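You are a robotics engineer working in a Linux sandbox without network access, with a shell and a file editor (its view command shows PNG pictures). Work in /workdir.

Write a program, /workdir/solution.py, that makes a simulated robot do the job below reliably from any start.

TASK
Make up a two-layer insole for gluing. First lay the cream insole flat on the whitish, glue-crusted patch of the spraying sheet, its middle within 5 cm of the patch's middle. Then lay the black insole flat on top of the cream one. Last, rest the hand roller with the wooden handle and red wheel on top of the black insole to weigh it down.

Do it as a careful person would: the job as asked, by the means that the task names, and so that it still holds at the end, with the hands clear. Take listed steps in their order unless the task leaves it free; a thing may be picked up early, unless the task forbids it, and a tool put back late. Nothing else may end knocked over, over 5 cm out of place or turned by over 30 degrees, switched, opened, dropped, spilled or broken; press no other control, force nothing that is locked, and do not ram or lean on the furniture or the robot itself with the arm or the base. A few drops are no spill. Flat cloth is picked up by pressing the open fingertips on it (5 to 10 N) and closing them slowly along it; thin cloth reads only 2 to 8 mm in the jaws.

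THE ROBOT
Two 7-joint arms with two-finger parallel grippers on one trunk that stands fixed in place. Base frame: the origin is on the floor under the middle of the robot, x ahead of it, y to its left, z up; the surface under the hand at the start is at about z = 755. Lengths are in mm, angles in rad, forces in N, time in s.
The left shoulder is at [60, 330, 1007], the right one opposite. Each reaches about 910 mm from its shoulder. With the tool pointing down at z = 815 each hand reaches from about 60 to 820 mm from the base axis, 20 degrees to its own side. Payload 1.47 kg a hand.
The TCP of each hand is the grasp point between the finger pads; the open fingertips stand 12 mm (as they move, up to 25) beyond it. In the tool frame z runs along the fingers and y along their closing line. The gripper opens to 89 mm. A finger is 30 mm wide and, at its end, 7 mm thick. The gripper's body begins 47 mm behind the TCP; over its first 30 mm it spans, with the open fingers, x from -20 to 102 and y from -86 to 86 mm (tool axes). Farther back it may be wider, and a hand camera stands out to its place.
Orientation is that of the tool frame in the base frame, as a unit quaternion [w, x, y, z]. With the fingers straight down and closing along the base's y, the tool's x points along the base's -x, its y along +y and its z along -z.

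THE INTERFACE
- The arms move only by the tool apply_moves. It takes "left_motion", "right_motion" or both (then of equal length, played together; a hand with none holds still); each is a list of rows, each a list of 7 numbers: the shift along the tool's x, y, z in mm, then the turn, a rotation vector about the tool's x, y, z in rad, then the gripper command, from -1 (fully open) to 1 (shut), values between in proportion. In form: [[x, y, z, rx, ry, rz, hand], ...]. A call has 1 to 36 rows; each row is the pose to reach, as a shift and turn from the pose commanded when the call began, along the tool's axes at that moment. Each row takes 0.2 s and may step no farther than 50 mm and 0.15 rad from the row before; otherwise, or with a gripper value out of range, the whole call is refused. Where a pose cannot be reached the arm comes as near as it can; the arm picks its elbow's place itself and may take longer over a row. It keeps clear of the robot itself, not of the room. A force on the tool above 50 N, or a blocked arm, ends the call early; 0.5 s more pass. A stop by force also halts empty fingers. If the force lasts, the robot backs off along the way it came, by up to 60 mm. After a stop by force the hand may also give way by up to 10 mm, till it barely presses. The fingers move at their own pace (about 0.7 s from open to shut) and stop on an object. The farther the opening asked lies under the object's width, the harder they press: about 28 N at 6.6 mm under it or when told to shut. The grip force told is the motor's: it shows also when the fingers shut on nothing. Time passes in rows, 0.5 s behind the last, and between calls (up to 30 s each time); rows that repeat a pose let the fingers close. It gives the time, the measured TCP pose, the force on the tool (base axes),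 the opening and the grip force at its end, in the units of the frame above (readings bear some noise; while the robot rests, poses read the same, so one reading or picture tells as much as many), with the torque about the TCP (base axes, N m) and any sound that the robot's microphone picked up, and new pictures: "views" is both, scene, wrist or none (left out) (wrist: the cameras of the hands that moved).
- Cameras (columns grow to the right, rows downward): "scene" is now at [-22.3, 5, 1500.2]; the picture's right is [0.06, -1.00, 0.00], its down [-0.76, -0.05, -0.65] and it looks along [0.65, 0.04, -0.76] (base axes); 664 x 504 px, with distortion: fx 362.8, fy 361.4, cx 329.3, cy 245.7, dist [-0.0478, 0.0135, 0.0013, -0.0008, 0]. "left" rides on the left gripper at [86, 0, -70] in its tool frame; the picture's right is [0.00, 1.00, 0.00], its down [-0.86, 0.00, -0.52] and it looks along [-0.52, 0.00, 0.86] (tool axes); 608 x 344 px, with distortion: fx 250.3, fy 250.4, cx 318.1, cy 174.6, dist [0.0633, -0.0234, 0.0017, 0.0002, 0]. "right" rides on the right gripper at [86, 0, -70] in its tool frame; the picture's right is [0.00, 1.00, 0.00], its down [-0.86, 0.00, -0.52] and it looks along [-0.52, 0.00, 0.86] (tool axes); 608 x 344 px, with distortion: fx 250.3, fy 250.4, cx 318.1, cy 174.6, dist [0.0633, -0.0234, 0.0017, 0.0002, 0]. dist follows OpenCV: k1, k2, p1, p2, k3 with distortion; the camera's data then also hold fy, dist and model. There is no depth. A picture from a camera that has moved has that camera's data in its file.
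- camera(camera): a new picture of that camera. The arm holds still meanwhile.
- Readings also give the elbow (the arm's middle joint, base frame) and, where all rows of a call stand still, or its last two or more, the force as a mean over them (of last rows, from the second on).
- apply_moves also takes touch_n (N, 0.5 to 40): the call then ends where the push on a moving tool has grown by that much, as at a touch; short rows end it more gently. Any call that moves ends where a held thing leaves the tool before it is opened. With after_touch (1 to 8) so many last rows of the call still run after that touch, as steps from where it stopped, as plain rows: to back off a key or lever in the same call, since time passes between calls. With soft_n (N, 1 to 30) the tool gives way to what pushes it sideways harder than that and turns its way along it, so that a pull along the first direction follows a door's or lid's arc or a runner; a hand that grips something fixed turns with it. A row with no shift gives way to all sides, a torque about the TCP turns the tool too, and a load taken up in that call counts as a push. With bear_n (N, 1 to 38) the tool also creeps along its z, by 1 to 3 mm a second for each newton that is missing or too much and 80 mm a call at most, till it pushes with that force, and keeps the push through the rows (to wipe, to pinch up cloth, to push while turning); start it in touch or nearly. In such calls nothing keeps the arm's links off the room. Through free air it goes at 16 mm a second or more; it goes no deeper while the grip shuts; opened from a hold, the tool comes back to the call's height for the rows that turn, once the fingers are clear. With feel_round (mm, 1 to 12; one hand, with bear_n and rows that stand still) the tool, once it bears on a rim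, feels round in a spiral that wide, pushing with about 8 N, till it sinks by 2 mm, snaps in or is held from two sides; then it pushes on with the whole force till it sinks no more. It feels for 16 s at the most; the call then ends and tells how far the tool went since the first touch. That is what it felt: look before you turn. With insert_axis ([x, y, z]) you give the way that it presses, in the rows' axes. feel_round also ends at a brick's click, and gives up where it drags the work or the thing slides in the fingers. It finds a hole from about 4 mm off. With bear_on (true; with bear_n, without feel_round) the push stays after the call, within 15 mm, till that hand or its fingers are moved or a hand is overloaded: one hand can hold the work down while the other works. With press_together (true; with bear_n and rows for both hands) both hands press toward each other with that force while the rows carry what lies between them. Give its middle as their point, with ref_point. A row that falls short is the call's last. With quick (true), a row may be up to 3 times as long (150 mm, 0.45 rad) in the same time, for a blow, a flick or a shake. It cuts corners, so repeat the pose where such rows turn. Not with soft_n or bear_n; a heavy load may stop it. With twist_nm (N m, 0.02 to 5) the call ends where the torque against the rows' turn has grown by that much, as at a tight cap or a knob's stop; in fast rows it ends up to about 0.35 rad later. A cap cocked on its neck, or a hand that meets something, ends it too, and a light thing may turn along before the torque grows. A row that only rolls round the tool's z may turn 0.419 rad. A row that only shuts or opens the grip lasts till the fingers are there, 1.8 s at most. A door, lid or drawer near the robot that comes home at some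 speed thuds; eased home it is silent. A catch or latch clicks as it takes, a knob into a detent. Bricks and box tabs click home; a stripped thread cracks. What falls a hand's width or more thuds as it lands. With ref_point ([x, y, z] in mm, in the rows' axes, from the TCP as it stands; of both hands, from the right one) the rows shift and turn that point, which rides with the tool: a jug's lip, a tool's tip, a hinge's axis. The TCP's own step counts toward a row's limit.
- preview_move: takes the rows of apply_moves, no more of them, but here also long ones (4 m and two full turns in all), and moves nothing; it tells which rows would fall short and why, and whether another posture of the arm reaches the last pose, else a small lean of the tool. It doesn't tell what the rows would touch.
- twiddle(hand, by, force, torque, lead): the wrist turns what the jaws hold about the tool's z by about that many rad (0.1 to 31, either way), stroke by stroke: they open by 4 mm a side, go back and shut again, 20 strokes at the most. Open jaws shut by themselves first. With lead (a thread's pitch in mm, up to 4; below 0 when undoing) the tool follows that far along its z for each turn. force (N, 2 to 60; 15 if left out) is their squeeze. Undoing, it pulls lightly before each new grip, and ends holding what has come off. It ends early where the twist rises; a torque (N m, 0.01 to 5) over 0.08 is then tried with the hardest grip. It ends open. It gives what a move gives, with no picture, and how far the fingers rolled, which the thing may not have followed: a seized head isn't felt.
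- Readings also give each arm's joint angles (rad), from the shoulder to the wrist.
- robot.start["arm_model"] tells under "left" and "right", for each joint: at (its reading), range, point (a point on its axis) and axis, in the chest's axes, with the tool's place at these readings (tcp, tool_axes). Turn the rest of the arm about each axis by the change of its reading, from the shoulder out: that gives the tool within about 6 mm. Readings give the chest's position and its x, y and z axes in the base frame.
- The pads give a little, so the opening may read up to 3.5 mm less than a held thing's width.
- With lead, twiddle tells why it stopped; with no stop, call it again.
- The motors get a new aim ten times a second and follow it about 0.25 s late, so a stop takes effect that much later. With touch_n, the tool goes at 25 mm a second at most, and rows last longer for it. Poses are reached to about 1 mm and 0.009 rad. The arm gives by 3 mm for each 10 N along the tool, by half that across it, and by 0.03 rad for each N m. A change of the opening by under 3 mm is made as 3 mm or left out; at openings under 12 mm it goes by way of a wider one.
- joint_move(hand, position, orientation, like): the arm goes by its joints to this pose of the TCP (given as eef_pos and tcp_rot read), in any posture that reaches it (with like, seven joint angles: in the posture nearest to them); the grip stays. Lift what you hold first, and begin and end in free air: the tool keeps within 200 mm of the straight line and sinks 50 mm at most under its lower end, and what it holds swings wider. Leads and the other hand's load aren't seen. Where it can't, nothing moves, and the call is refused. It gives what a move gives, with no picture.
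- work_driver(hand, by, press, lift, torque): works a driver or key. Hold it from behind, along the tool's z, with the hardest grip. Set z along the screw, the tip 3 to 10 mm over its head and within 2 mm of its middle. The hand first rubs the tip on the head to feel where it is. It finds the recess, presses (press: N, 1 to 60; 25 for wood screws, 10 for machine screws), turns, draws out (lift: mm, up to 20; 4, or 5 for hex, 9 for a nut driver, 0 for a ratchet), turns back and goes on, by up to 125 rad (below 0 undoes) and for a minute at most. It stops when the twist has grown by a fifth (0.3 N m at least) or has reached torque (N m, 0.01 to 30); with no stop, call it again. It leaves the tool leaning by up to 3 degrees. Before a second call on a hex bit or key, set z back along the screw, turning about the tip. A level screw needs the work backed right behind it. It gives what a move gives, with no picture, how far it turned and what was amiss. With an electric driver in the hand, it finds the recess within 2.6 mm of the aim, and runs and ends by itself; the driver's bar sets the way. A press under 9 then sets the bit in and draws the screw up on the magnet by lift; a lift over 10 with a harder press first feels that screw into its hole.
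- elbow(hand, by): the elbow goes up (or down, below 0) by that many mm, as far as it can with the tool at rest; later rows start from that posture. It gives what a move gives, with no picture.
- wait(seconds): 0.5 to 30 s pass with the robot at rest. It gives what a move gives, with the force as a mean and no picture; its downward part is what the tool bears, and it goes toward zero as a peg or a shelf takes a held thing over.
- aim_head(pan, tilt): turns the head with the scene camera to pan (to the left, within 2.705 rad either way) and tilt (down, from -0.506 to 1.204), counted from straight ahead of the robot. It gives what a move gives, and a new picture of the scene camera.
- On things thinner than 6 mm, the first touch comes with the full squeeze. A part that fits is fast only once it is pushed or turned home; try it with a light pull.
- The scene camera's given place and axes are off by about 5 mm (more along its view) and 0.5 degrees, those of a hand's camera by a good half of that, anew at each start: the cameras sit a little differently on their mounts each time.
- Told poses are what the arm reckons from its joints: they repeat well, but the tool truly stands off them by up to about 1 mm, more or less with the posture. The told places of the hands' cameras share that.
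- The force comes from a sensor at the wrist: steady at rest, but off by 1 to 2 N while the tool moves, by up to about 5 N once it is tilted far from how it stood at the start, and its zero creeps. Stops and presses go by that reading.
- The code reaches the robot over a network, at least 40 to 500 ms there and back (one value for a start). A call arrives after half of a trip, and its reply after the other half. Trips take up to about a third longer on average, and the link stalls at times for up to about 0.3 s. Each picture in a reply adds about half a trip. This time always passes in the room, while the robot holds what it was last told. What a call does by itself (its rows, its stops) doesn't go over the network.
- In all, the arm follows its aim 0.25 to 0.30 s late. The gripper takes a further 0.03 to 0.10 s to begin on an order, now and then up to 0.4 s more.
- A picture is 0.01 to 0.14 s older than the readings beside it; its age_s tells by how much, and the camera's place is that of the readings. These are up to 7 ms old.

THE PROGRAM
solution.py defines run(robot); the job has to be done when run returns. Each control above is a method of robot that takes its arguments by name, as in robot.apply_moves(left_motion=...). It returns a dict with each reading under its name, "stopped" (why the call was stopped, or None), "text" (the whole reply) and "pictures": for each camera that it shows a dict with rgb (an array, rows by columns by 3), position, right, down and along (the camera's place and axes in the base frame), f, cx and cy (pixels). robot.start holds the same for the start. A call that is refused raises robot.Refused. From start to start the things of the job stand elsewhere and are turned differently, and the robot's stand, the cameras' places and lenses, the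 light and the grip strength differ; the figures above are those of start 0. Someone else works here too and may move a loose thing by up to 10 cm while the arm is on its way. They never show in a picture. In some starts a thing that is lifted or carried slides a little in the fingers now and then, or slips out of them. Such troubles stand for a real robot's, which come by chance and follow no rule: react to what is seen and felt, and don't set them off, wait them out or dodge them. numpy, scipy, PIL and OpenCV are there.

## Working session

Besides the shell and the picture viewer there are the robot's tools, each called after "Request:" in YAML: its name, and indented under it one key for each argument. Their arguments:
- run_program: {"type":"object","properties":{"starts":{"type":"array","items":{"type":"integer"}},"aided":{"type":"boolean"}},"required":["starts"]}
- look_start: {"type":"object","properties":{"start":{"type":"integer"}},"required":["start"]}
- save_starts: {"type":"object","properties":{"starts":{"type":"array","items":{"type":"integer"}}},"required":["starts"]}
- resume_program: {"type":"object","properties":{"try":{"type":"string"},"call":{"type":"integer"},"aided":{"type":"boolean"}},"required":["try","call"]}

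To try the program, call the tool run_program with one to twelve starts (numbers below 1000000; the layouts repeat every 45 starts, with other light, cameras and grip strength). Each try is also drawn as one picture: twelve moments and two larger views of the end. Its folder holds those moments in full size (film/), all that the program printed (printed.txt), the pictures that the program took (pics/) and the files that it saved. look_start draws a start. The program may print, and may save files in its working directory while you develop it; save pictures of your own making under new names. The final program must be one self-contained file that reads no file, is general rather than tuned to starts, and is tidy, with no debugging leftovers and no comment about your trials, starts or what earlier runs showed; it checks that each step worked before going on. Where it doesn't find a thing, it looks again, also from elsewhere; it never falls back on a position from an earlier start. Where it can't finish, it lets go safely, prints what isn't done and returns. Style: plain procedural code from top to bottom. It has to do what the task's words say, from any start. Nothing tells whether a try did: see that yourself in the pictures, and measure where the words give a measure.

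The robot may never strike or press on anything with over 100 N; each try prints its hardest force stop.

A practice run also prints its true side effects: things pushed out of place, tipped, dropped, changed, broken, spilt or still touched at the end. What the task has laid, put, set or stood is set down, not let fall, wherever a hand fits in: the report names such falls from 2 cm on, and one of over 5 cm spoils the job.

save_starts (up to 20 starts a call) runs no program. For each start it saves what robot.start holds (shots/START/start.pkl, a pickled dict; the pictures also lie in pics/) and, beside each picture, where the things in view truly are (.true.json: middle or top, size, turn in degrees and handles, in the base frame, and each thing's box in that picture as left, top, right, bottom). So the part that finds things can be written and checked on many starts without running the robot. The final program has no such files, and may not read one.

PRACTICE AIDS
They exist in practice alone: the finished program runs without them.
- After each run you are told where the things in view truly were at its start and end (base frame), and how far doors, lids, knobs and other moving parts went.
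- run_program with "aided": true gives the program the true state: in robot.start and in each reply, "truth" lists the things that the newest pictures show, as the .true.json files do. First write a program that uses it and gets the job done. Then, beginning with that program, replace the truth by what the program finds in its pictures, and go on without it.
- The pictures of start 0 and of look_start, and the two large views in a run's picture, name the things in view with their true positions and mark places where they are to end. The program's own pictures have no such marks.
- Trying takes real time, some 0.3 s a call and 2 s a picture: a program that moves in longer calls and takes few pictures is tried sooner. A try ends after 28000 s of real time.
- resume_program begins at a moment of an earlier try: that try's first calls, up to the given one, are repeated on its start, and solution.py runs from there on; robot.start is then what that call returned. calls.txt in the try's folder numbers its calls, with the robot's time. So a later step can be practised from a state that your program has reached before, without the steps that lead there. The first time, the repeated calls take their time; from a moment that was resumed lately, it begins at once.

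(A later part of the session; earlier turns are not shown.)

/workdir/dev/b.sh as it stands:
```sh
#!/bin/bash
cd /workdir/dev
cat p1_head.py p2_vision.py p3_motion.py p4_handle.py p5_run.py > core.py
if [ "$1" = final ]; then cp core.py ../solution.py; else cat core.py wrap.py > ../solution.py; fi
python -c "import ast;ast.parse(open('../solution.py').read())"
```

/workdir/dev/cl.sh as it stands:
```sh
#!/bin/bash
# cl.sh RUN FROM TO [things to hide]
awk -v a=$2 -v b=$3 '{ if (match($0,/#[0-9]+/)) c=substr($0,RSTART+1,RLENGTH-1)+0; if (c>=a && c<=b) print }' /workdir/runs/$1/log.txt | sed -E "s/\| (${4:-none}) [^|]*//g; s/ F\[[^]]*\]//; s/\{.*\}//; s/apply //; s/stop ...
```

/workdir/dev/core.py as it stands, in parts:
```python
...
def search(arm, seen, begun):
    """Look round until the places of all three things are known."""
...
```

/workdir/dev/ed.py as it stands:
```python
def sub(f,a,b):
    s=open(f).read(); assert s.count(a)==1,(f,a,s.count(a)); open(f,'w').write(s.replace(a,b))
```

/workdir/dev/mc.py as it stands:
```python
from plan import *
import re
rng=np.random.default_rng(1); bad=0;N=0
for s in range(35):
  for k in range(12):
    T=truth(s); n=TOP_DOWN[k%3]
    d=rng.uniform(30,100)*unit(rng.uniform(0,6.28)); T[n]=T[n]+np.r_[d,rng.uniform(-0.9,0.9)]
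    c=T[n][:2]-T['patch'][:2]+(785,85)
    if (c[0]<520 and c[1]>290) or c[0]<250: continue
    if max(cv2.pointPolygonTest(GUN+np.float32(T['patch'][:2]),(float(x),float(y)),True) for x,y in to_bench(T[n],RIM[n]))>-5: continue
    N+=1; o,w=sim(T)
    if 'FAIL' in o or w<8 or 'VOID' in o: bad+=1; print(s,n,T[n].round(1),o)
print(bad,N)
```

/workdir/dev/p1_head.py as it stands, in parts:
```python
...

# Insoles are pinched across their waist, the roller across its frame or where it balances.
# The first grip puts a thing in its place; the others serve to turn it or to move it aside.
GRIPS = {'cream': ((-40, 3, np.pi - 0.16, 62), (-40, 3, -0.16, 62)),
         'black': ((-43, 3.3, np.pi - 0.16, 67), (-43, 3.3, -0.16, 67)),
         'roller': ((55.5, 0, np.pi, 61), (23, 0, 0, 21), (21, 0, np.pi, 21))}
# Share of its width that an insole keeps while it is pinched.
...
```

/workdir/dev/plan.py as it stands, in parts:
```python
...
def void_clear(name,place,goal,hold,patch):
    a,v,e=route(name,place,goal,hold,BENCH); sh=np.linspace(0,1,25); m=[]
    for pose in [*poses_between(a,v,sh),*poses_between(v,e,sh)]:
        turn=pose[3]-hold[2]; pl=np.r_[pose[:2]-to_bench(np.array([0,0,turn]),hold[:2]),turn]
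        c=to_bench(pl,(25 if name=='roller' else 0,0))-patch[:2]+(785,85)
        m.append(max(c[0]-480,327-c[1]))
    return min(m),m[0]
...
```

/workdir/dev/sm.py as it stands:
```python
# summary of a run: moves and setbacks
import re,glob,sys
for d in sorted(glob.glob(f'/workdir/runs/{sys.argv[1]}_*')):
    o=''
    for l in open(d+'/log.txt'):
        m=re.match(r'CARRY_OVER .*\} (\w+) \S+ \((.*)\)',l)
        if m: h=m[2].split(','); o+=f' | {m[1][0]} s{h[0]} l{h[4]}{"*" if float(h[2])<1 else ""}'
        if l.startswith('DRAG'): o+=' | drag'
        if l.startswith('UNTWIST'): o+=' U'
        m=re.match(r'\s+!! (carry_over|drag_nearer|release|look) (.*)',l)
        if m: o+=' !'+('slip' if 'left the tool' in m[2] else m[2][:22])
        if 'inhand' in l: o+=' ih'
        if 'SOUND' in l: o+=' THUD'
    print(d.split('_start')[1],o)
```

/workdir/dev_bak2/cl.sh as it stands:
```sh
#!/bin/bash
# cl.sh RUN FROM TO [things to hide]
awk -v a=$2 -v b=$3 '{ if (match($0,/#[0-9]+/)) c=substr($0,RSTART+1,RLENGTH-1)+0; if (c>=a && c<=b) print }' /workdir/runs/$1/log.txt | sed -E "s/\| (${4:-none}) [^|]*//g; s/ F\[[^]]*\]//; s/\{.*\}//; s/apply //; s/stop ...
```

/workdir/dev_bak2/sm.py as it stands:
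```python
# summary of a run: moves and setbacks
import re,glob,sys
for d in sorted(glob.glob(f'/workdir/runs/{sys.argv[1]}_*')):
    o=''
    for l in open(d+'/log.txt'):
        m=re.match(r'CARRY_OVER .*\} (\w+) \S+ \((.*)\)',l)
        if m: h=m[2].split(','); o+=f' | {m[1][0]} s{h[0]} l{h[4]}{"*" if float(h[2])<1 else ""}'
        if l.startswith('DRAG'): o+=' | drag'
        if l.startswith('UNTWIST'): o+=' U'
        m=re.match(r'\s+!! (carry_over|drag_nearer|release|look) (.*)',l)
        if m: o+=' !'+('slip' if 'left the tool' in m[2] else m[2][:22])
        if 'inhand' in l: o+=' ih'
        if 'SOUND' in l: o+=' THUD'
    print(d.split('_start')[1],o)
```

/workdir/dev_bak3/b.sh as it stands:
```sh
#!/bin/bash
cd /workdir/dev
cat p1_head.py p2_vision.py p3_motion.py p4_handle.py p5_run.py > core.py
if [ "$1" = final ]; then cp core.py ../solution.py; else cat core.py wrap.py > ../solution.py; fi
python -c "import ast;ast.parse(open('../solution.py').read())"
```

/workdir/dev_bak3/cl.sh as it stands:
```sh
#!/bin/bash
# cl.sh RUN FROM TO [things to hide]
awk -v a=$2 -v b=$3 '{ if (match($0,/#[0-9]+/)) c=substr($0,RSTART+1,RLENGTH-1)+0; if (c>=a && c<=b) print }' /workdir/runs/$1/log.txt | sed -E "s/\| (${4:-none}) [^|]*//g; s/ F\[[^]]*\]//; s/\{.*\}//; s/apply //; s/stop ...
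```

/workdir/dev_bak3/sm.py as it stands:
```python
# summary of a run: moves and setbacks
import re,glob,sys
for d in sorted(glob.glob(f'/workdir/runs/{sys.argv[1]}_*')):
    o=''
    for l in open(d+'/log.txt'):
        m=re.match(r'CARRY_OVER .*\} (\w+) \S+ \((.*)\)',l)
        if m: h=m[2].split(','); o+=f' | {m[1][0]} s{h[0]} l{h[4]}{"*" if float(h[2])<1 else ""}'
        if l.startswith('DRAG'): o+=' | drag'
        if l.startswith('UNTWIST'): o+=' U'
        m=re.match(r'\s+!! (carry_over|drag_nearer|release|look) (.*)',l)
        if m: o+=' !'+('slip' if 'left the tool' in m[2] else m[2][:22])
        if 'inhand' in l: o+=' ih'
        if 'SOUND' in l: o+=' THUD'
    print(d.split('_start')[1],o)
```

```bash
cd /workdir/dev; cp p1_head.py p1_head.bak; python - <<'E'
from ed import sub
sub('p1_head.py',"'roller': ((55.5, 0, np.pi, 61), (23, 0, 0, 21), (21, 0, np.pi, 21))}","'roller': ((55.5, 0, np.pi, 61), (55.5, 0, 0, 61))}")
sub('p1_head.py',"the roller across its frame or where it balances.","the roller across its frame.")
sub('p1_head.py',"the others serve to turn it or to move it aside.","the second, from the other end, serves to turn it.")
sub('plan.py',"(25 if name=='roller' else 0,0)","(35 if name=='roller' else 0,0)")
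E
./b.sh; (python plan.py | sed -E 's/\| [cb][^|]*//g' > o1.txt &  python mc.py > o2.txt; wait); cat o1.txt o2.txt
```

```text
0 | r l0.2 217-582 
1 | r(st)* l0.2 218-340 | r l0.2 257-582 
2 | r l0.2 258-582 
3 | r(st)* l0.2 328-394 | r l0.2 257-600 
4 | r l0.2 258-600 
5 | r(st)* l0.2 214-340 | r l0.2 257-582 
6 | r l0.2 258-567 GUN19 
7 | r l0.2 250-567 GUN19 
8 | DRAG b | r l0.2 243-616 GUN17 
9 | r l0.2 258-627 
10 | r l0.2 258-600 
11 | r l0.2 258-582 
12 | DRAG b | DRAG b | DRAG b | r l0.2 231-582 
13 | r l0.2 258-627 
14 | r l0.2 236-582 
15 | r l0 198-629 
16 | DRAG b | DRAG b | r l0.2 258-582 
17 | r l0.2 258-627 
18 | r l0.2 247-600 
19 | r l0.2 232-600 
20 | r(st)* l0.62 210-442 | r l0.2 257-567 GUN19 
21 | r l0.2 256-567 GUN19 
22 | r(st) l-0.2 218-339 | r l0.2 242-582 
23 | r l0.2 258-582 
24 | DRAG b | r l0 207-629 
25 | r(st)* l0.2 249-340 | r l0.2 257-567 GUN19 
26 | DRAG b | DRAG b | DRAG b | r l0.2 241-627 
27 | r(st) l-0.2 200-339 | r l0.2 242-582 
28 | r l0.2 256-582 
29 | DRAG b | r l0.2 258-627 
30 | r l0.2 258-616 GUN17 
31 | DRAG b | r l0.2 258-627 
32 | r l0.2 255-600 
33 | DRAG b | r l0.2 254-627 
34 | r l0.2 188-582 
0 397
```

Request:
run_program:
  starts: [136,183,140,155,160,157,162,150,143,165]
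  aided: true

```text
start 136: the program ran to its end; ended at 383 s after 194 calls; force stops 0; side effects: none; picture: runs/025_start136/film.png
truly, at the start (base frame, mm): medium foam insole middle [696.0, 276.0, 755.0], turned -179.0 degrees; spraying sheet top [785.0, 85.0, 755.0], turned -90.0 degrees; large black foam insole middle [704.0, 602.0, 758.0], turned 57.0 degrees; hand roller middle [328.0, 232.0, 763.0], turned -5.0 degrees; spray width knob middle [527.0, 12.0, 765.0], turned to 180.0 degrees (shut 0.0, open 180.0); glue flow knob middle [527.0, -11.0, 765.0], turned to 360.0 degrees (shut 0.0, open 360.0); glue spray gun middle [618.0, -27.0, 771.0], turned 21.0 degrees; spray gun trigger middle [624.0, -26.0, 771.0], turned to -0.0 degrees (shut 0.0, open 16.0); roller wheel middle [405.0, 224.0, 769.0], turned to -0.0 degrees (shut 0.0, open 360.0); crumpled film scrap middle [718.0, -159.0, 755.0]; rubber band middle [784.0, -78.0, 756.0], turned -75.0 degrees
truly, at the end (base frame, mm): medium foam insole middle [774.0, 99.0, 756.0], turned 166.0 degrees; spraying sheet top [785.0, 85.0, 755.0], turned -90.0 degrees; large black foam insole middle [771.0, 101.0, 759.0], turned 167.0 degrees; hand roller middle [783.0, 93.0, 774.0], turned 163.0 degrees; roller wheel middle [709.0, 116.0, 780.0], turned to 12.1 degrees (shut 0.0, open 360.0); spray gun trigger middle [624.0, -26.0, 771.0], turned to -0.0 degrees (shut 0.0, open 16.0); glue spray gun middle [618.0, -27.0, 771.0], turned 21.0 degrees; rubber band middle [784.0, -78.0, 756.0], turned -75.0 degrees; spray width knob middle [527.0, 12.0, 765.0], turned to 180.0 degrees (shut 0.0, open 180.0); glue flow knob middle [527.0, -11.0, 765.0], turned to 360.0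 degrees (shut 0.0, open 360.0); rubber band middle [827.0, -81.0, 756.0], turned -75.0 degrees; crumpled film scrap middle [718.0, -159.0, 755.0]; blue air hose middle [591.0, -549.0, 797.0]; spray can button middle [1121.0, 83.0, 924.0], slid to -0.0 (shut 0.0, open 3.0); spray can middle [1121.0, 83.0, 835.0], turned -102.0 degrees; small bottle middle [1122.0, 134.0, 813.0], turned -90.0 degrees
truly, parts that move: spray width knob turns from 0 (shut) to 180 (open) degrees: 180 at the start, 180 to 180 on the way, 180 at the end; glue flow knob turns from 0 (shut) to 360 (open) degrees: 360 at the start, 360 to 360 on the way, 360 at the end; spray gun trigger turns from 0 (shut) to 16 (open) degrees: -0 at the start, -0 to -0 on the way, -0 at the end; roller wheel turns from 0 (shut) to 360 (open) degrees: -0 at the start, -0 to 14.6 on the way, 12.1 at the end; spray can button slides from 0 (shut) to 3 (open) mm: -0 at the start, -0 to -0 on the way, -0 at the end
Setback with the roller: stopped in row 4 (left hand): the held thing left the tool; the commanded pose is now the measured one
Setback with the roller: stopped in row 7 (left hand): the held thing left the tool; the commanded pose is now the measured one
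Setback with the roller: stopped in row 5 (left hand): the held thing left the tool; the commanded pose is now the measured one
Setback with the roller: stopped in row 6 (left hand): the held thing left the tool; the commanded pose is now the measured one
Done: the cream insole lies on the patch, the black one on it, the roller on top.

start 183: the program ran to its end; ended at 321 s after 145 calls; force stops 0; side effects: none; picture: runs/025_start183/film.png
truly, at the start (base frame, mm): medium foam insole middle [696.0, 226.0, 755.0], turned -179.0 degrees; spraying sheet top [785.0, 35.0, 755.0], turned -90.0 degrees; large black foam insole middle [587.0, 539.0, 758.0], turned 19.0 degrees; hand roller middle [384.0, 1.0, 763.0], turned -68.0 degrees; spray width knob middle [527.0, -38.0, 765.0], turned to 180.0 degrees (shut 0.0, open 180.0); roller wheel middle [412.0, -71.0, 769.0], turned to -0.0 degrees (shut 0.0, open 360.0); glue flow knob middle [527.0, -61.0, 765.0], turned to 360.0 degrees (shut 0.0, open 360.0); glue spray gun middle [618.0, -77.0, 771.0], turned 21.0 degrees; spray gun trigger middle [624.0, -76.0, 771.0], turned to -0.0 degrees (shut 0.0, open 16.0); crumpled film scrap middle [718.0, -209.0, 755.0]; rubber band middle [784.0, -128.0, 756.0], turned -75.0 degrees; rubber band middle [827.0, -131.0, 756.0], turned -75.0 degrees
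truly, at the end (base frame, mm): medium foam insole middle [776.0, 53.0, 756.0], turned 159.0 degrees; spraying sheet top [785.0, 35.0, 755.0], turned -90.0 degrees; large black foam insole middle [777.0, 55.0, 759.0], turned 158.0 degrees; hand roller middle [786.0, 45.0, 774.0], turned 155.0 degrees; roller wheel middle [716.0, 78.0, 780.0], turned to 1.4 degrees (shut 0.0, open 360.0); spray gun trigger middle [624.0, -76.0, 771.0], turned to -0.0 degrees (shut 0.0, open 16.0); glue spray gun middle [618.0, -77.0, 771.0], turned 21.0 degrees; rubber band middle [784.0, -128.0, 756.0], turned -75.0 degrees; spray width knob middle [527.0, -38.0, 765.0], turned to 180.0 degrees (shut 0.0, open 180.0); rubber band middle [827.0, -131.0, 756.0], turned -75.0 degrees; glue flow knob middle [527.0, -61.0, 765.0], turned to 360.0 degrees (shut 0.0, open 360.0); crumpled film scrap middle [718.0, -209.0, 755.0]; blue air hose middle [591.0, -599.0, 797.0]; spray can middle [1121.0, 33.0, 835.0], turned -102.0 degrees; dusty bag of rags middle [1085.0, -91.0, 794.0], turned -98.0 degrees; blue crate lid middle [658.0, -445.0, 757.0], turned -90.0 degrees
truly, parts that move: spray width knob turns from 0 (shut) to 180 (open) degrees: 180 at the start, 180 to 180 on the way, 180 at the end; roller wheel turns from 0 (shut) to 360 (open) degrees: -0 at the start, -0.2 to 1.4 on the way, 1.4 at the end; glue flow knob turns from 0 (shut) to 360 (open) degrees: 360 at the start, 360 to 360 on the way, 360 at the end; spray gun trigger turns from 0 (shut) to 16 (open) degrees: -0 at the start, -0 to -0 on the way, -0 at the end
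Setback with the black insole: stopped in row 15 (left hand): the held thing left the tool; the commanded pose is now the measured one
Setback with the black insole: stopped in row 22 (left hand): the held thing left the tool; the commanded pose is now the measured one
Done: the cream insole lies on the patch, the black one on it, the roller on top.

start 140: the program ran to its end; ended at 211 s after 94 calls; force stops 0; side effects: none; picture: runs/025_start140/film.png
truly, at the start (base frame, mm): medium foam insole middle [696.0, 276.0, 755.0], turned -179.0 degrees; spraying sheet top [785.0, 85.0, 755.0], turned -90.0 degrees; large black foam insole middle [561.0, 496.0, 758.0], turned 74.0 degrees; hand roller middle [295.0, 175.0, 763.0], turned -38.0 degrees; roller wheel middle [355.0, 127.0, 769.0], turned to -0.0 degrees (shut 0.0, open 360.0); spray width knob middle [527.0, 12.0, 765.0], turned to 180.0 degrees (shut 0.0, open 180.0); glue flow knob middle [527.0, -11.0, 765.0], turned to 360.0 degrees (shut 0.0, open 360.0); glue spray gun middle [618.0, -27.0, 771.0], turned 21.0 degrees; spray gun trigger middle [624.0, -26.0, 771.0], turned to -0.0 degrees (shut 0.0, open 16.0)
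truly, at the end (base frame, mm): spraying sheet top [785.0, 85.0, 755.0], turned -90.0 degrees; large black foam insole middle [773.0, 99.0, 759.0], turned 163.0 degrees; hand roller middle [783.0, 89.0, 774.0], turned 160.0 degrees; roller wheel middle [710.0, 116.0, 780.0], turned to -34.4 degrees (shut 0.0, open 360.0); spray gun trigger middle [624.0, -26.0, 771.0], turned to -0.0 degrees (shut 0.0, open 16.0); glue spray gun middle [618.0, -27.0, 771.0], turned 21.0 degrees; rubber band middle [784.0, -78.0, 756.0], turned -75.0 degrees; spray width knob middle [527.0, 12.0, 765.0], turned to 180.0 degrees (shut 0.0, open 180.0); glue flow knob middle [527.0, -11.0, 765.0], turned to 360.0 degrees (shut 0.0, open 360.0); rubber band middle [827.0, -81.0, 756.0], turned -75.0 degrees; crumpled film scrap middle [718.0, -159.0, 755.0]; blue air hose middle [591.0, -549.0, 797.0]; spray can button middle [1121.0, 83.0, 924.0], slid to -0.0 (shut 0.0, open 3.0); spray can middle [1121.0, 83.0, 835.0], turned -102.0 degrees; dusty bag of rags middle [1085.0, -41.0, 794.0], turned -98.0 degrees; blue crate lid middle [658.0, -395.0, 757.0], turned -90.0 degrees
truly, parts that move: roller wheel turns from 0 (shut) to 360 (open) degrees: -0 at the start, -37.1 to -0 on the way, -34.4 at the end; spray width knob turns from 0 (shut) to 180 (open) degrees: 180 at the start, 180 to 180 on the way, 180 at the end; glue flow knob turns from 0 (shut) to 360 (open) degrees: 360 at the start, 360 to 360 on the way, 360 at the end; spray gun trigger turns from 0 (shut) to 16 (open) degrees: -0 at the start, -0 to -0 on the way, -0 at the end; extractor fan blades turns from 0 (shut) to 360 (open) degrees: 0 at the start, 0 to 0 on the way, 0 at the end; spray can button slides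 from 0 (shut) to 3 (open) mm: -0 at the start, -0 to -0 on the way, -0 at the end
Setback with the roller: it is not where it was seen
Done: the cream insole lies on the patch, the black one on it, the roller on top.

start 155: the program ran to its end; ended at 204 s after 94 calls; force stops 0; side effects: none; picture: runs/025_start155/film.png
truly, at the start (base frame, mm): medium foam insole middle [696.0, 326.0, 755.0], turned -179.0 degrees; spraying sheet top [785.0, 135.0, 755.0], turned -90.0 degrees; large black foam insole middle [640.0, 526.0, 758.0], turned -64.0 degrees; hand roller middle [271.0, 228.0, 763.0], turned 83.0 degrees; spray width knob middle [527.0, 62.0, 765.0], turned to 180.0 degrees (shut 0.0, open 180.0); glue flow knob middle [527.0, 39.0, 765.0], turned to 360.0 degrees (shut 0.0, open 360.0); glue spray gun middle [618.0, 22.0, 771.0], turned 21.0 degrees; spray gun trigger middle [624.0, 24.0, 771.0], turned to -0.0 degrees (shut 0.0, open 16.0); roller wheel middle [282.0, 305.0, 769.0], turned to -0.0 degrees (shut 0.0, open 360.0); crumpled film scrap middle [718.0, -109.0, 755.0]; rubber band middle [784.0, -28.0, 756.0], turned -75.0 degrees
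truly, at the end (base frame, mm): medium foam insole middle [777.0, 155.0, 756.0], turned 169.0 degrees; spraying sheet top [785.0, 135.0, 755.0], turned -90.0 degrees; large black foam insole middle [780.0, 157.0, 759.0], turned 168.0 degrees; hand roller middle [793.0, 152.0, 774.0], turned 165.0 degrees; roller wheel middle [719.0, 172.0, 780.0], turned to -93.4 degrees (shut 0.0, open 360.0); spray gun trigger middle [624.0, 24.0, 771.0], turned to -0.0 degrees (shut 0.0, open 16.0); glue spray gun middle [618.0, 22.0, 771.0], turned 21.0 degrees; rubber band middle [784.0, -28.0, 756.0], turned -75.0 degrees; spray width knob middle [527.0, 62.0, 765.0], turned to 180.0 degrees (shut 0.0, open 180.0); rubber band middle [827.0, -31.0, 756.0], turned -75.0 degrees; glue flow knob middle [527.0, 39.0, 765.0], turned to 360.0 degrees (shut 0.0, open 360.0); crumpled film scrap middle [718.0, -109.0, 755.0]; blue air hose middle [591.0, -499.0, 797.0]; spray can button middle [1121.0, 133.0, 924.0], slid to -0.0 (shut 0.0, open 3.0); lid middle [1122.0, 184.0, 866.0], turned -90.0 degrees; spray can middle [1121.0, 133.0, 835.0], turned -102.0 degrees
truly, parts that move: spray width knob turns from 0 (shut) to 180 (open) degrees: 180 at the start, 180 to 180 on the way, 180 at the end; glue flow knob turns from 0 (shut) to 360 (open) degrees: 360 at the start, 360 to 360 on the way, 360 at the end; spray gun trigger turns from 0 (shut) to 16 (open) degrees: -0 at the start, -0 to -0 on the way, -0 at the end; roller wheel turns from 0 (shut) to 360 (open) degrees: -0 at the start, -93.4 to -0 on the way, -93.4 at the end; spray can button slides from 0 (shut) to 3 (open) mm: -0 at the start, -0 to -0 on the way, -0 at the end
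Setback with the roller: it is not where it was seen
Done: the cream insole lies on the patch, the black one on it, the roller on top.

start 160: the program ran to its end; ended at 238 s after 108 calls; force stops 0; side effects: none; picture: runs/025_start160/film.png
truly, at the start (base frame, mm): medium foam insole middle [696.0, 326.0, 755.0], turned -179.0 degrees; spraying sheet top [785.0, 135.0, 755.0], turned -90.0 degrees; large black foam insole middle [648.0, 670.0, 758.0], turned -56.0 degrees; hand roller middle [279.0, 97.0, 763.0], turned -38.0 degrees; roller wheel middle [339.0, 49.0, 769.0], turned to -0.0 degrees (shut 0.0, open 360.0); glue flow knob middle [527.0, 39.0, 765.0], turned to 360.0 degrees (shut 0.0, open 360.0); spray width knob middle [527.0, 62.0, 765.0], turned to 180.0 degrees (shut 0.0, open 180.0); glue spray gun middle [618.0, 22.0, 771.0], turned 21.0 degrees; spray gun trigger middle [624.0, 24.0, 771.0], turned to -0.0 degrees (shut 0.0, open 16.0)
truly, at the end (base frame, mm): medium foam insole middle [780.0, 160.0, 756.0], turned 163.0 degrees; spraying sheet top [785.0, 135.0, 755.0], turned -90.0 degrees; large black foam insole middle [779.0, 163.0, 759.0], turned 164.0 degrees; hand roller middle [786.0, 158.0, 774.0], turned 160.0 degrees; roller wheel middle [713.0, 185.0, 780.0], turned to 4.7 degrees (shut 0.0, open 360.0); spray gun trigger middle [624.0, 24.0, 771.0], turned to -0.0 degrees (shut 0.0, open 16.0); glue spray gun middle [618.0, 22.0, 771.0], turned 21.0 degrees; rubber band middle [784.0, -28.0, 756.0], turned -75.0 degrees; spray width knob middle [527.0, 62.0, 765.0], turned to 180.0 degrees (shut 0.0, open 180.0); rubber band middle [827.0, -31.0, 756.0], turned -75.0 degrees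; glue flow knob middle [527.0, 39.0, 765.0], turned to 360.0 degrees (shut 0.0, open 360.0); crumpled film scrap middle [718.0, -109.0, 755.0]; blue air hose middle [591.0, -499.0, 797.0]; lid middle [1122.0, 184.0, 866.0], turned -90.0 degrees; spray can middle [1121.0, 133.0, 835.0], turned -102.0 degrees; small bottle middle [1122.0, 184.0, 813.0], turned -90.0 degrees
truly, parts that move: roller wheel turns from 0 (shut) to 360 (open) degrees: -0 at the start, -0 to 4.7 on the way, 4.7 at the end; glue flow knob turns from 0 (shut) to 360 (open) degrees: 360 at the start, 360 to 360 on the way, 360 at the end; spray width knob turns from 0 (shut) to 180 (open) degrees: 180 at the start, 180 to 180 on the way, 180 at the end; spray gun trigger turns from 0 (shut) to 16 (open) degrees: -0 at the start, -0 to -0 on the way, -0 at the end
Done: the cream insole lies on the patch, the black one on it, the roller on top.

start 157: the program ran to its end; ended at 302 s after 133 calls; force stops 0; side effects: none; picture: runs/025_start157/film.png
truly, at the start (base frame, mm): medium foam insole middle [696.0, 276.0, 755.0], turned -179.0 degrees; spraying sheet top [785.0, 85.0, 755.0], turned -90.0 degrees; large black foam insole middle [646.0, 555.0, 758.0], turned 144.0 degrees; hand roller middle [345.0, 245.0, 763.0], turned 127.0 degrees; roller wheel middle [299.0, 308.0, 769.0], turned to -0.0 degrees (shut 0.0, open 360.0); spray width knob middle [527.0, 12.0, 765.0], turned to 180.0 degrees (shut 0.0, open 180.0); glue flow knob middle [527.0, -11.0, 765.0], turned to 360.0 degrees (shut 0.0, open 360.0); glue spray gun middle [618.0, -28.0, 771.0], turned 21.0 degrees; spray gun trigger middle [624.0, -26.0, 771.0], turned to -0.0 degrees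 (shut 0.0, open 16.0); crumpled film scrap middle [718.0, -159.0, 755.0]
truly, at the end (base frame, mm): medium foam insole middle [774.0, 105.0, 756.0], turned 164.0 degrees; spraying sheet top [785.0, 85.0, 755.0], turned -90.0 degrees; large black foam insole middle [773.0, 107.0, 759.0], turned 164.0 degrees; hand roller middle [781.0, 100.0, 774.0], turned 161.0 degrees; roller wheel middle [709.0, 126.0, 779.0], turned to 9.2 degrees (shut 0.0, open 360.0); spray gun trigger middle [624.0, -26.0, 771.0], turned to -0.0 degrees (shut 0.0, open 16.0); glue spray gun middle [618.0, -28.0, 771.0], turned 21.0 degrees; rubber band middle [784.0, -78.0, 756.0], turned -75.0 degrees; spray width knob middle [527.0, 12.0, 765.0], turned to 180.0 degrees (shut 0.0, open 180.0); glue flow knob middle [527.0, -11.0, 765.0], turned to 360.0 degrees (shut 0.0, open 360.0); rubber band middle [827.0, -81.0, 756.0], turned -75.0 degrees; crumpled film scrap middle [718.0, -159.0, 755.0]; blue air hose middle [591.0, -549.0, 797.0]; spray can button middle [1121.0, 83.0, 924.0], slid to -0.0 (shut 0.0, open 3.0); spray can middle [1121.0, 83.0, 835.0], turned -102.0 degrees; small bottle middle [1122.0, 134.0, 813.0], turned -90.0 degrees
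truly, parts that move: roller wheel turns from 0 (shut) to 360 (open) degrees: -0 at the start, -0.4 to 9.2 on the way, 9.2 at the end; spray width knob turns from 0 (shut) to 180 (open) degrees: 180 at the start, 180 to 180 on the way, 180 at the end; glue flow knob turns from 0 (shut) to 360 (open) degrees: 360 at the start, 360 to 360 on the way, 360 at the end; spray gun trigger turns from 0 (shut) to 16 (open) degrees: -0 at the start, -0 to -0 on the way, -0 at the end; spray can button slides from 0 (shut) to 3 (open) mm: -0 at the start, -0 to -0 on the way, -0 at the end
Setback with the roller: stopped in row 4 (left hand): the held thing left the tool; the commanded pose is now the measured one
Setback with the roller: stopped in row 4 (left hand): the held thing left the tool; the commanded pose is now the measured one
Done: the cream insole lies on the patch, the black one on it, the roller on top.

start 162: the program ran to its end; ended at 264 s after 135 calls; force stops 0; side effects: none; picture: runs/025_start162/film.png
truly, at the start (base frame, mm): medium foam insole middle [696.0, 276.0, 755.0], turned -179.0 degrees; spraying sheet top [785.0, 85.0, 755.0], turned -90.0 degrees; large black foam insole middle [680.0, 447.0, 758.0], turned -177.0 degrees; hand roller middle [328.0, 248.0, 763.0], turned -171.0 degrees; spray width knob middle [527.0, 12.0, 765.0], turned to 180.0 degrees (shut 0.0, open 180.0); glue flow knob middle [527.0, -11.0, 765.0], turned to 360.0 degrees (shut 0.0, open 360.0); glue spray gun middle [618.0, -27.0, 771.0], turned 21.0 degrees; spray gun trigger middle [624.0, -26.0, 771.0], turned to -0.0 degrees (shut 0.0, open 16.0); roller wheel middle [252.0, 237.0, 769.0], turned to -0.0 degrees (shut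 0.0, open 360.0)
truly, at the end (base frame, mm): medium foam insole middle [771.0, 95.0, 756.0], turned 165.0 degrees; spraying sheet top [785.0, 85.0, 755.0], turned -90.0 degrees; large black foam insole middle [769.0, 92.0, 759.0], turned 163.0 degrees; hand roller middle [778.0, 81.0, 774.0], turned 162.0 degrees; roller wheel middle [705.0, 106.0, 780.0], turned to 19.6 degrees (shut 0.0, open 360.0); spray gun trigger middle [624.0, -26.0, 771.0], turned to -0.0 degrees (shut 0.0, open 16.0); glue spray gun middle [618.0, -27.0, 771.0], turned 21.0 degrees; rubber band middle [784.0, -78.0, 756.0], turned -75.0 degrees; spray width knob middle [527.0, 12.0, 765.0], turned to 180.0 degrees (shut 0.0, open 180.0); glue flow knob middle [527.0, -11.0, 765.0], turned to 360.0 degrees (shut 0.0, open 360.0); rubber band middle [827.0, -81.0, 756.0], turned -75.0 degrees; crumpled film scrap middle [718.0, -159.0, 755.0]; blue air hose middle [591.0, -549.0, 797.0]; spray can middle [1121.0, 83.0, 835.0], turned -102.0 degrees; dusty bag of rags middle [1085.0, -41.0, 794.0], turned -98.0 degrees
truly, parts that move: spray width knob turns from 0 (shut) to 180 (open) degrees: 180 at the start, 180 to 180 on the way, 180 at the end; glue flow knob turns from 0 (shut) to 360 (open) degrees: 360 at the start, 360 to 360 on the way, 360 at the end; spray gun trigger turns from 0 (shut) to 16 (open) degrees: -0 at the start, -0 to -0 on the way, -0 at the end; roller wheel turns from 0 (shut) to 360 (open) degrees: -0 at the start, -1.5 to 19.6 on the way, 19.6 at the end
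Setback with the roller: stopped in row 8 (left hand): the held thing left the tool; the commanded pose is now the measured one
Setback with the roller: stopped in row 15 (left hand): the held thing left the tool; the commanded pose is now the measured one
Setback with the roller: stopped in row 9 (left hand): the held thing left the tool; the commanded pose is now the measured one
Done: the cream insole lies on the patch, the black one on it, the roller on top.

start 150: the program ran to its end; ended at 261 s after 125 calls; force stops 0; side effects: none; picture: runs/025_start150/film.png
truly, at the start (base frame, mm): medium foam insole middle [696.0, 276.0, 755.0], turned -179.0 degrees; spraying sheet top [785.0, 85.0, 755.0], turned -90.0 degrees; large black foam insole middle [636.0, 515.0, 758.0], turned 4.0 degrees; hand roller middle [353.0, 185.0, 763.0], turned 167.0 degrees; spray width knob middle [527.0, 12.0, 765.0], turned to 180.0 degrees (shut 0.0, open 180.0); glue flow knob middle [527.0, -11.0, 765.0], turned to 360.0 degrees (shut 0.0, open 360.0); glue spray gun middle [618.0, -28.0, 771.0], turned 21.0 degrees; spray gun trigger middle [624.0, -26.0, 771.0], turned to -0.0 degrees (shut 0.0, open 16.0); roller wheel middle [278.0, 203.0, 769.0], turned to -0.0 degrees (shut 0.0, open 360.0); crumpled film scrap middle [718.0, -159.0, 755.0]; rubber band middle [784.0, -78.0, 756.0], turned -75.0 degrees; rubber band middle [827.0, -81.0, 756.0], turned -75.0 degrees
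truly, at the end (base frame, mm): medium foam insole middle [776.0, 101.0, 756.0], turned 163.0 degrees; spraying sheet top [785.0, 85.0, 755.0], turned -90.0 degrees; large black foam insole middle [775.0, 102.0, 759.0], turned 162.0 degrees; hand roller middle [783.0, 94.0, 774.0], turned 159.0 degrees; roller wheel middle [711.0, 122.0, 780.0], turned to -1.6 degrees (shut 0.0, open 360.0); spray gun trigger middle [624.0, -26.0, 771.0], turned to -0.0 degrees (shut 0.0, open 16.0); glue spray gun middle [618.0, -28.0, 771.0], turned 21.0 degrees; rubber band middle [784.0, -78.0, 756.0], turned -75.0 degrees; spray width knob middle [527.0, 12.0, 765.0], turned to 180.0 degrees (shut 0.0, open 180.0); glue flow knob middle [527.0, -11.0, 765.0], turned to 360.0 degrees (shut 0.0, open 360.0); rubber band middle [827.0, -81.0, 756.0], turned -75.0 degrees; crumpled film scrap middle [718.0, -159.0, 755.0]; blue air hose middle [591.0, -549.0, 797.0]; spray can middle [1121.0, 83.0, 835.0], turned -102.0 degrees; small bottle middle [1122.0, 134.0, 813.0], turned -90.0 degrees; dusty bag of rags middle [1085.0, -41.0, 794.0], turned -98.0 degrees
truly, parts that move: spray width knob turns from 0 (shut) to 180 (open) degrees: 180 at the start, 180 to 180 on the way, 180 at the end; glue flow knob turns from 0 (shut) to 360 (open) degrees: 360 at the start, 360 to 360 on the way, 360 at the end; spray gun trigger turns from 0 (shut) to 16 (open) degrees: -0 at the start, -0 to -0 on the way, -0 at the end; roller wheel turns from 0 (shut) to 360 (open) degrees: -0 at the start, -1.6 to -0 on the way, -1.6 at the end
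Setback with the cream insole: the fingers hold nothing
Setback with the black insole: stopped in row 2 (left hand): the held thing left the tool; the commanded pose is now the measured one
Done: the cream insole lies on the patch, the black one on it, the roller on top.

start 143: the program ran to its end; ended at 252 s after 109 calls; force stops 0; side effects: none; picture: runs/025_start143/film.png
truly, at the start (base frame, mm): medium foam insole middle [746.0, 326.0, 755.0], turned -179.0 degrees; spraying sheet top [835.0, 135.0, 755.0], turned -90.0 degrees; large black foam insole middle [834.0, 527.0, 758.0], turned 79.0 degrees; hand roller middle [410.0, 323.0, 763.0], turned -116.0 degrees; glue flow knob middle [577.0, 39.0, 765.0], turned to 360.0 degrees (shut 0.0, open 360.0); spray width knob middle [577.0, 61.0, 765.0], turned to 180.0 degrees (shut 0.0, open 180.0); glue spray gun middle [668.0, 22.0, 771.0], turned 21.0 degrees; spray gun trigger middle [674.0, 24.0, 771.0], turned to -0.0 degrees (shut 0.0, open 16.0); roller wheel middle [375.0, 254.0, 769.0], turned to -0.0 degrees (shut 0.0, open 360.0); crumpled film scrap middle [768.0, -109.0, 755.0]
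truly, at the end (base frame, mm): medium foam insole middle [821.0, 147.0, 756.0], turned 168.0 degrees; spraying sheet top [835.0, 135.0, 755.0], turned -90.0 degrees; large black foam insole middle [819.0, 148.0, 759.0], turned 168.0 degrees; hand roller middle [828.0, 141.0, 774.0], turned 166.0 degrees; roller wheel middle [754.0, 160.0, 780.0], turned to 2.6 degrees (shut 0.0, open 360.0); spray gun trigger middle [674.0, 24.0, 771.0], turned to -0.0 degrees (shut 0.0, open 16.0); glue spray gun middle [668.0, 22.0, 771.0], turned 21.0 degrees; rubber band middle [834.0, -28.0, 756.0], turned -75.0 degrees; spray width knob middle [577.0, 61.0, 765.0], turned to 180.0 degrees (shut 0.0, open 180.0); glue flow knob middle [577.0, 39.0, 765.0], turned to 360.0 degrees (shut 0.0, open 360.0); rubber band middle [877.0, -31.0, 756.0], turned -75.0 degrees; crumpled film scrap middle [768.0, -109.0, 755.0]; blue air hose middle [641.0, -499.0, 797.0]; lid middle [1172.0, 184.0, 866.0], turned -90.0 degrees; spray can middle [1171.0, 133.0, 835.0], turned -102.0 degrees; dusty bag of rags middle [1135.0, 9.0, 794.0], turned -98.0 degrees
truly, parts that move: glue flow knob turns from 0 (shut) to 360 (open) degrees: 360 at the start, 360 to 360 on the way, 360 at the end; spray width knob turns from 0 (shut) to 180 (open) degrees: 180 at the start, 180 to 180 on the way, 180 at the end; spray gun trigger turns from 0 (shut) to 16 (open) degrees: -0 at the start, -0 to -0 on the way, -0 at the end; roller wheel turns from 0 (shut) to 360 (open) degrees: -0 at the start, -1.4 to 2.6 on the way, 2.6 at the end
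Done: the cream insole lies on the patch, the black one on it, the roller on top.

start 165: the program ran to its end; ended at 226 s after 108 calls; force stops 0; side effects: none; picture: runs/025_start165/film.png
truly, at the start (base frame, mm): medium foam insole middle [746.0, 326.0, 755.0], turned -179.0 degrees; spraying sheet top [835.0, 135.0, 755.0], turned -90.0 degrees; large black foam insole middle [708.0, 496.0, 758.0], turned -16.0 degrees; hand roller middle [472.0, 281.0, 763.0], turned -128.0 degrees; glue flow knob middle [577.0, 39.0, 765.0], turned to 360.0 degrees (shut 0.0, open 360.0); spray width knob middle [577.0, 61.0, 765.0], turned to 180.0 degrees (shut 0.0, open 180.0); glue spray gun middle [668.0, 22.0, 771.0], turned 21.0 degrees; spray gun trigger middle [674.0, 24.0, 771.0], turned to -0.0 degrees (shut 0.0, open 16.0); roller wheel middle [424.0, 221.0, 769.0], turned to -0.0 degrees (shut 0.0, open 360.0); crumpled film scrap middle [768.0, -109.0, 755.0]
truly, at the end (base frame, mm): medium foam insole middle [824.0, 148.0, 756.0], turned 167.0 degrees; spraying sheet top [835.0, 135.0, 755.0], turned -90.0 degrees; large black foam insole middle [824.0, 147.0, 759.0], turned 167.0 degrees; hand roller middle [835.0, 139.0, 774.0], turned 165.0 degrees; roller wheel middle [761.0, 161.0, 780.0], turned to 0.6 degrees (shut 0.0, open 360.0); spray gun trigger middle [674.0, 24.0, 771.0], turned to -0.0 degrees (shut 0.0, open 16.0); glue spray gun middle [668.0, 22.0, 771.0], turned 21.0 degrees; rubber band middle [834.0, -28.0, 756.0], turned -75.0 degrees; spray width knob middle [577.0, 61.0, 765.0], turned to 180.0 degrees (shut 0.0, open 180.0); rubber band middle [877.0, -31.0, 756.0], turned -75.0 degrees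; glue flow knob middle [577.0, 39.0, 765.0], turned to 360.0 degrees (shut 0.0, open 360.0); crumpled film scrap middle [768.0, -109.0, 755.0]; blue air hose middle [641.0, -499.0, 797.0]; spray can middle [1171.0, 133.0, 835.0], turned -102.0 degrees; dusty bag of rags middle [1135.0, 9.0, 794.0], turned -98.0 degrees; small bottle middle [1172.0, 184.0, 813.0], turned -90.0 degrees
truly, parts that move: glue flow knob turns from 0 (shut) to 360 (open) degrees: 360 at the start, 360 to 360 on the way, 360 at the end; spray width knob turns from 0 (shut) to 180 (open) degrees: 180 at the start, 180 to 180 on the way, 180 at the end; spray gun trigger turns from 0 (shut) to 16 (open) degrees: -0 at the start, -0 to -0 on the way, -0 at the end; roller wheel turns from 0 (shut) to 360 (open) degrees: -0 at the start, -1.1 to 0.6 on the way, 0.6 at the end
Done: the cream insole lies on the patch, the black one on it, the roller on top.
```

```bash
cd /workdir/dev; python sm.py 025; python stats.py 024 025 | cut -c1-330
```

```text
136  U | c s-40.0 l0.50 ih | b s-43.0 l0.00 ih | b s-43.0 l0.50 ih | r s44.5 l0.20* !slip | r s55.5 l0.00* | r s66.5 l0.20 !slip | r s66.5 l0.20 !slip | r s66.5 l0.20 !slip | r s66.5 l0.20
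140  U | c s-40.0 l0.50 ih | b s-43.0 l0.50 ih | r s44.5 l0.20* !it is not where it was | r s66.5 l0.20
143  U | c s-40.0 l0.85 ih | b s-43.0 l0.85* ih | b s-43.0 l0.74 ih | r s66.5 l0.20 U
150  U | c s-40.0 l0.50 !the fingers hold nothi | c s-40.0 l0.74 ih | b s-43.0 l0.00* !slip | b s-43.0 l0.62 ih | r s55.5 l0.00
155  U | c s-40.0 l0.50 ih | b s-43.0 l0.50 ih | r s44.5 l0.62* !it is not where it was | r s55.5 l0.00
157  U | c s-40.0 l0.50 ih | b s-43.0 l0.50 ih | r s44.5 l-0.20 !slip | r s44.5 l-0.20 | r s66.5 l0.20 !slip | r s66.5 l0.20
160  U | c s-40.0 l0.50 ih | b s-43.0 l0.50 ih | r s44.5 l0.20* U | r s66.5 l0.20
162  U | c s-40.0 l0.50 ih | b s-43.0 l0.50 ih | r s44.5 l-0.20 !slip | r s44.5 l-0.20 !slip | r s66.5 l0.20 !slip | r s66.5 l0.20
165  U | c s-40.0 l0.85 ih | b s-43.0 l0.20 ih | b s-43.0 l0.85 ih | r s66.5 l0.20
183  U | c s-40.0 l0.85 ih | b s-43.0 l0.00* !slip | b s-43.0 l0.62 !slip | b s-43.0 l0.62 ih | r s44.5 l0.20* U | r s66.5 l0.20
cream 795 21 ok 21 q min/5%/med 0.91 0.91 0.94 err max 6.5 ang 0.9 FAILS []
cream 825 21 ok 21 q min/5%/med 0.96 0.97 0.97 err max 7.2 ang 0.8 FAILS []
cream 900 21 ok 21 q min/5%/med 0.96 0.97 0.97 err max 8.0 ang 0.8 FAILS []
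cream 2000 87 ok 47 q min/5%/med 0.73 0.93 0.95 err max 14.3 ang 1.1 FAILS [('148', 147, 0.5, 0.44), ('161', 77, 0.58, 0.41), ('160', 63, 0.58, 0.44), ('160', 108, 0.48, 0.46)]
cream detect 21 bad []
black 795 36 ok 36 q min/5%/med 0.77 0.95 0.99 err max 8.0 ang 1.2 FAILS []
black 825 44 ok 42 q min/5%/med 0.97 0.98 0.99 err max 6.3 ang 1.0 FAILS [('144', 20, 0.45, 0.53), ('152', 43, 0.23, 0.6)]
black 900 38 ok 38 q min/5%/med 0.97 0.99 0.99 err max 6.8 ang 1.0 FAILS []
black 2000 59 ok 59 q min/5%/med 0.92 0.94 0.98 err max 8.1 ang 1.1 FAILS []
black detect 38 bad []
roller 795 39 ok 39 q min/5%/med 0.55 0.57 0.64 err max 7.3 ang 2.7 FAILS []
roller 825 40 ok 39 q min/5%/med 0.65 0.67 0.74 err max 6.9 ang 1.8 FAILS [('140', 67, 0.21, 0.78)]
roller 900 41 ok 40 q min/5%/med 0.69 0.70 0.82 err max 8.4 ang 1.2 FAILS [('155', 67, 0.4, 0.72)]
roller 2000 25 ok 25 q min/5%/med 0.66 0.75 0.86 err max 8.7 ang 1.6 FAILS []
roller detect 36 bad []
```

```bash
cd /workdir/dev; grep PIC ../runs/025_start140/log.txt | grep cream | tail -1 | cut -c1-120; grep -H -E 'confirm cream -> \(.*q0\.[78]' ../runs/02[45]*/log.txt | cut -c1-150; grep -h 'detect_covered  -> (' ../runs/02[45]*/log.txt; for r in 025_start150 018_start110; do ./cl.sh $r 16 34 'black|roller' 150 | grep -E 'CARRY|PIC|conf|feel|stand|gap (4|5)|!!' | sed -E 's/ j\[.*\]//' | head -16; done; grep -h -A3 stand_fingers ../runs/02[45]*/log.txt | grep -c . ; python - <<'E'
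import glob,re
for f in sorted(glob.glob('/workdir/runs/02[45]*/log.txt')):
    L=open(f).read().split('\n'); name=None; o=[]
    for i,l in enumerate(L):
        m=re.match(r'CARRY_OVER .*\} (\w+) \S+ \((.*)\)',l)
        if m: name=m[1]; fg=[]
        m=re.match(r'\s+feel_ground  -> (\S+)',l)
        if m: fg.append(float(m[1]))
        if 'stand_fingers' in l and name=='cream':
            g=[re.search(r'gap (\S+) (\S+)N',x) for x in L[i+4:i+7]]
            o.append((fg,[(x[1],x[2]) for x in g if x]))
    print(f[18:26],o)
E
```

```text
    #94 PIC  | cream [775.0, 101.0, 756.0] 2.84 t0 [755.0, 758.0] | black [773.0, 99.0, 759.0] 2.84 t0 [758.0, 761.0] | 
../runs/024_start144/log.txt:   confirm cream -> (751.1,222.7,3.15) err (5.1,-3.3,-0.7) q0.73 s0.85
    #18 PIC  | cream [696.0, 276.0, 755.0] -3.12 t1 [752.0, 758.0] 
   confirm cream -> (699.2,274.9,3.15) err (3.2,-1.1,-0.5) q0.98 s0.67
    #20 PIC  | cream [696.0, 276.0, 755.0] -3.12 t1 [752.0, 758.0] 
   confirm cream -> (698.8,274.5,3.15) err (2.8,-1.5,-0.4) q0.98 s0.55
   feel_ground  -> 753.36  
   feel_ground  -> 755.15  
   stand_fingers  -> (738.9,271.9,754.0,6.13,0.50,-0.02)  
    #27 PIC  | cream [696.0, 276.0, 755.0] -3.12 t1 [752.0, 758.0] 
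   confirm cream -> (699.2,274.3,3.15) err (3.2,-1.7,-0.2) q0.94 s0.48
    #28 n10 t73 [741.7, 272.6, 780.8] gap 52.7 12.0N  
    #29 n3 t74 [742.2, 271.5, 795.1] gap 55.6 1.3N  
  !! carry_over the fingers hold nothing
    #33 PIC  | cream [697.0, 278.0, 754.0] 3.14 t0 [753.0, 756.0] 
   confirm black -> (639.2,513.4,0.06) err (3.2,-1.6,-0.8) q0.99 s0.64
CARRY_OVER   cream (778.2,100.7,2.83) (-40.0,3.00,2.98,62.0,0.74)
    #18 PIC  | cream [696.0, 326.0, 755.0] -3.12 t1 [752.0, 758.0] 
   confirm cream -> (696.9,324.7,3.16) err (0.9,-1.3,-0.1) q0.98 s0.67
    #20 PIC  | cream [696.0, 326.0, 755.0] -3.12 t1 [752.0, 758.0] 
   confirm cream -> (696.4,324.7,3.15) err (0.4,-1.3,-0.3) q0.97 s0.56
   feel_ground  -> 752.89  
   feel_ground  -> 754.91  
   stand_fingers  -> (736.4,322.2,753.6,6.14,0.50,-0.02)  
    #27 PIC  | cream [696.0, 326.0, 755.0] -3.12 t1 [752.0, 758.0] 
   confirm cream -> (696.7,324.3,3.16) err (0.7,-1.7,0.0) q0.93 s0.47
    #28 n10 t66 [739.2, 324.3, 780.1] gap 53.6 11.4N  
    #29 n3 t67 [739.3, 320.5, 794.7] gap 48.0 0.6N  
  !! carry_over the fingers hold nothing
    #33 PIC  | cream [697.0, 328.0, 754.0] 3.12 t0 [753.0, 756.0] 
   confirm black -> (640.3,524.4,5.16) err (0.3,-1.6,-0.5) q0.99 s0.82
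CARRY_OVER   cream (773.5,149.0,2.89) (-40.0,3.00,2.98,62.0,0.74)
284
start102 [([753.86, 755.72], [('53.0', '12.2'), ('52.6', '11.4')])]
start138 [([753.09, 755.06], [('53.2', '11.6'), ('52.8', '11.3')])]
start144 [([752.97, 755.16], [('52.0', '14.8'), ('51.6', '12.8')])]
start148 [([754.19, 755.99], [('52.8', '12.9'), ('52.4', '12.7')])]
start152 [([753.63, 753.74], [('52.8', '13.6'), ('52.5', '12.8')])]
start161 [([753.34, 753.24], [('52.4', '13.4'), ('52.1', '12.7')])]
start166 [([752.8, 754.97], [('53.3', '12.1'), ('52.9', '11.6')])]
start168 [([751.42, 753.62], [('53.3', '11.8'), ('52.9', '10.6')])]
start169 [([753.52, 755.36], [('52.1', '13.8'), ('52.1', '13.5')])]
start93/ [([752.52, 754.55], [('52.1', '14.0'), ('52.1', '13.2')])]
start136 [([752.21, 754.07], [('52.8', '13.1'), ('52.5', '12.3')])]
start140 [([753.12, 755.06], [('52.8', '13.2'), ('52.4', '12.0')])]
start143 [([752.79, 754.85], [('52.8', '12.7'), ('52.4', '11.7')])]
start150 [([753.36, 755.15], [('52.7', '12.0'), ('55.6', '1.3')]), ([753.35, 755.25], [('52.7', '12.3'), ('52.7', '11.1')])]
start155 [([753.33, 755.48], [('52.3', '13.3'), ('51.9', '12.9')])]
start157 [([753.33, 755.22], [('52.9', '12.4'), ('52.5', '11.8')])]
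start160 [([753.13, 755.11], [('52.5', '13.9'), ('52.1', '12.7')])]
start162 [([753.14, 755.14], [('52.9', '13.6'), ('52.6', '12.3')])]
start165 [([753.18, 755.32], [('52.9', '12.0'), ('52.4', '11.5')])]
start183 [([753.22, 755.4], [('52.5', '12.9'), ('53.5', '17.2')])]
```

Request:
resume_program:
  try: "018_start102"
  call: 216
  aided: true

```text
start 102: the program ran to its end; ended at 727 s after 122 calls; force stops 0; side effects: none; picture: runs/026_start102/film.png
truly, at the start (base frame, mm): medium foam insole middle [696.0, 276.0, 755.0], turned -179.0 degrees; spraying sheet top [785.0, 85.0, 755.0], turned -90.0 degrees; large black foam insole middle [857.0, 567.0, 758.0], turned -74.0 degrees; hand roller middle [429.0, 255.0, 763.0], turned 127.0 degrees; roller wheel middle [384.0, 318.0, 769.0], turned to -0.0 degrees (shut 0.0, open 360.0); spray width knob middle [527.0, 12.0, 765.0], turned to 180.0 degrees (shut 0.0, open 180.0); glue flow knob middle [527.0, -11.0, 765.0], turned to 360.0 degrees (shut 0.0, open 360.0); glue spray gun middle [618.0, -27.0, 771.0], turned 21.0 degrees; spray gun trigger middle [624.0, -26.0, 771.0], turned to -0.0 degrees (shut 0.0, open 16.0); crumpled film scrap middle [718.0, -159.0, 755.0]
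truly, at the end (base frame, mm): spraying sheet top [785.0, 85.0, 755.0], turned -90.0 degrees; large black foam insole middle [815.0, 101.0, 759.0], turned 162.0 degrees; hand roller middle [825.0, 91.0, 774.0], turned 159.0 degrees; roller wheel middle [753.0, 120.0, 780.0], turned to -10.5 degrees (shut 0.0, open 360.0); spray gun trigger middle [624.0, -26.0, 771.0], turned to -0.0 degrees (shut 0.0, open 16.0); rubber band middle [784.0, -78.0, 756.0], turned -75.0 degrees; glue spray gun middle [618.0, -28.0, 771.0], turned 21.0 degrees; rubber band middle [827.0, -81.0, 756.0], turned -75.0 degrees; spray width knob middle [527.0, 12.0, 765.0], turned to 180.0 degrees (shut 0.0, open 180.0); glue flow knob middle [527.0, -11.0, 765.0], turned to 360.0 degrees (shut 0.0, open 360.0); crumpled film scrap middle [718.0, -159.0, 755.0]; lid middle [1122.0, 134.0, 866.0], turned -90.0 degrees; blue air hose middle [591.0, -549.0, 797.0]; spray can middle [1121.0, 83.0, 835.0], turned -102.0 degrees; dusty bag of rags middle [1085.0, -41.0, 794.0], turned -98.0 degrees; lid middle [1178.0, 122.0, 887.0], turned -90.0 degrees
truly, parts that move: roller wheel turns from 0 (shut) to 360 (open) degrees: -0 at the start, -13.6 to -0 on the way, -10.5 at the end; spray width knob turns from 0 (shut) to 180 (open) degrees: 180 at the start, 180 to 180 on the way, 180 at the end; glue flow knob turns from 0 (shut) to 360 (open) degrees: 360 at the start, 360 to 360 on the way, 360 at the end; spray gun trigger turns from 0 (shut) to 16 (open) degrees: -0 at the start, -0 to -0 on the way, -0 at the end
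Done: the cream insole lies on the patch, the black one on it, the roller on top.
```

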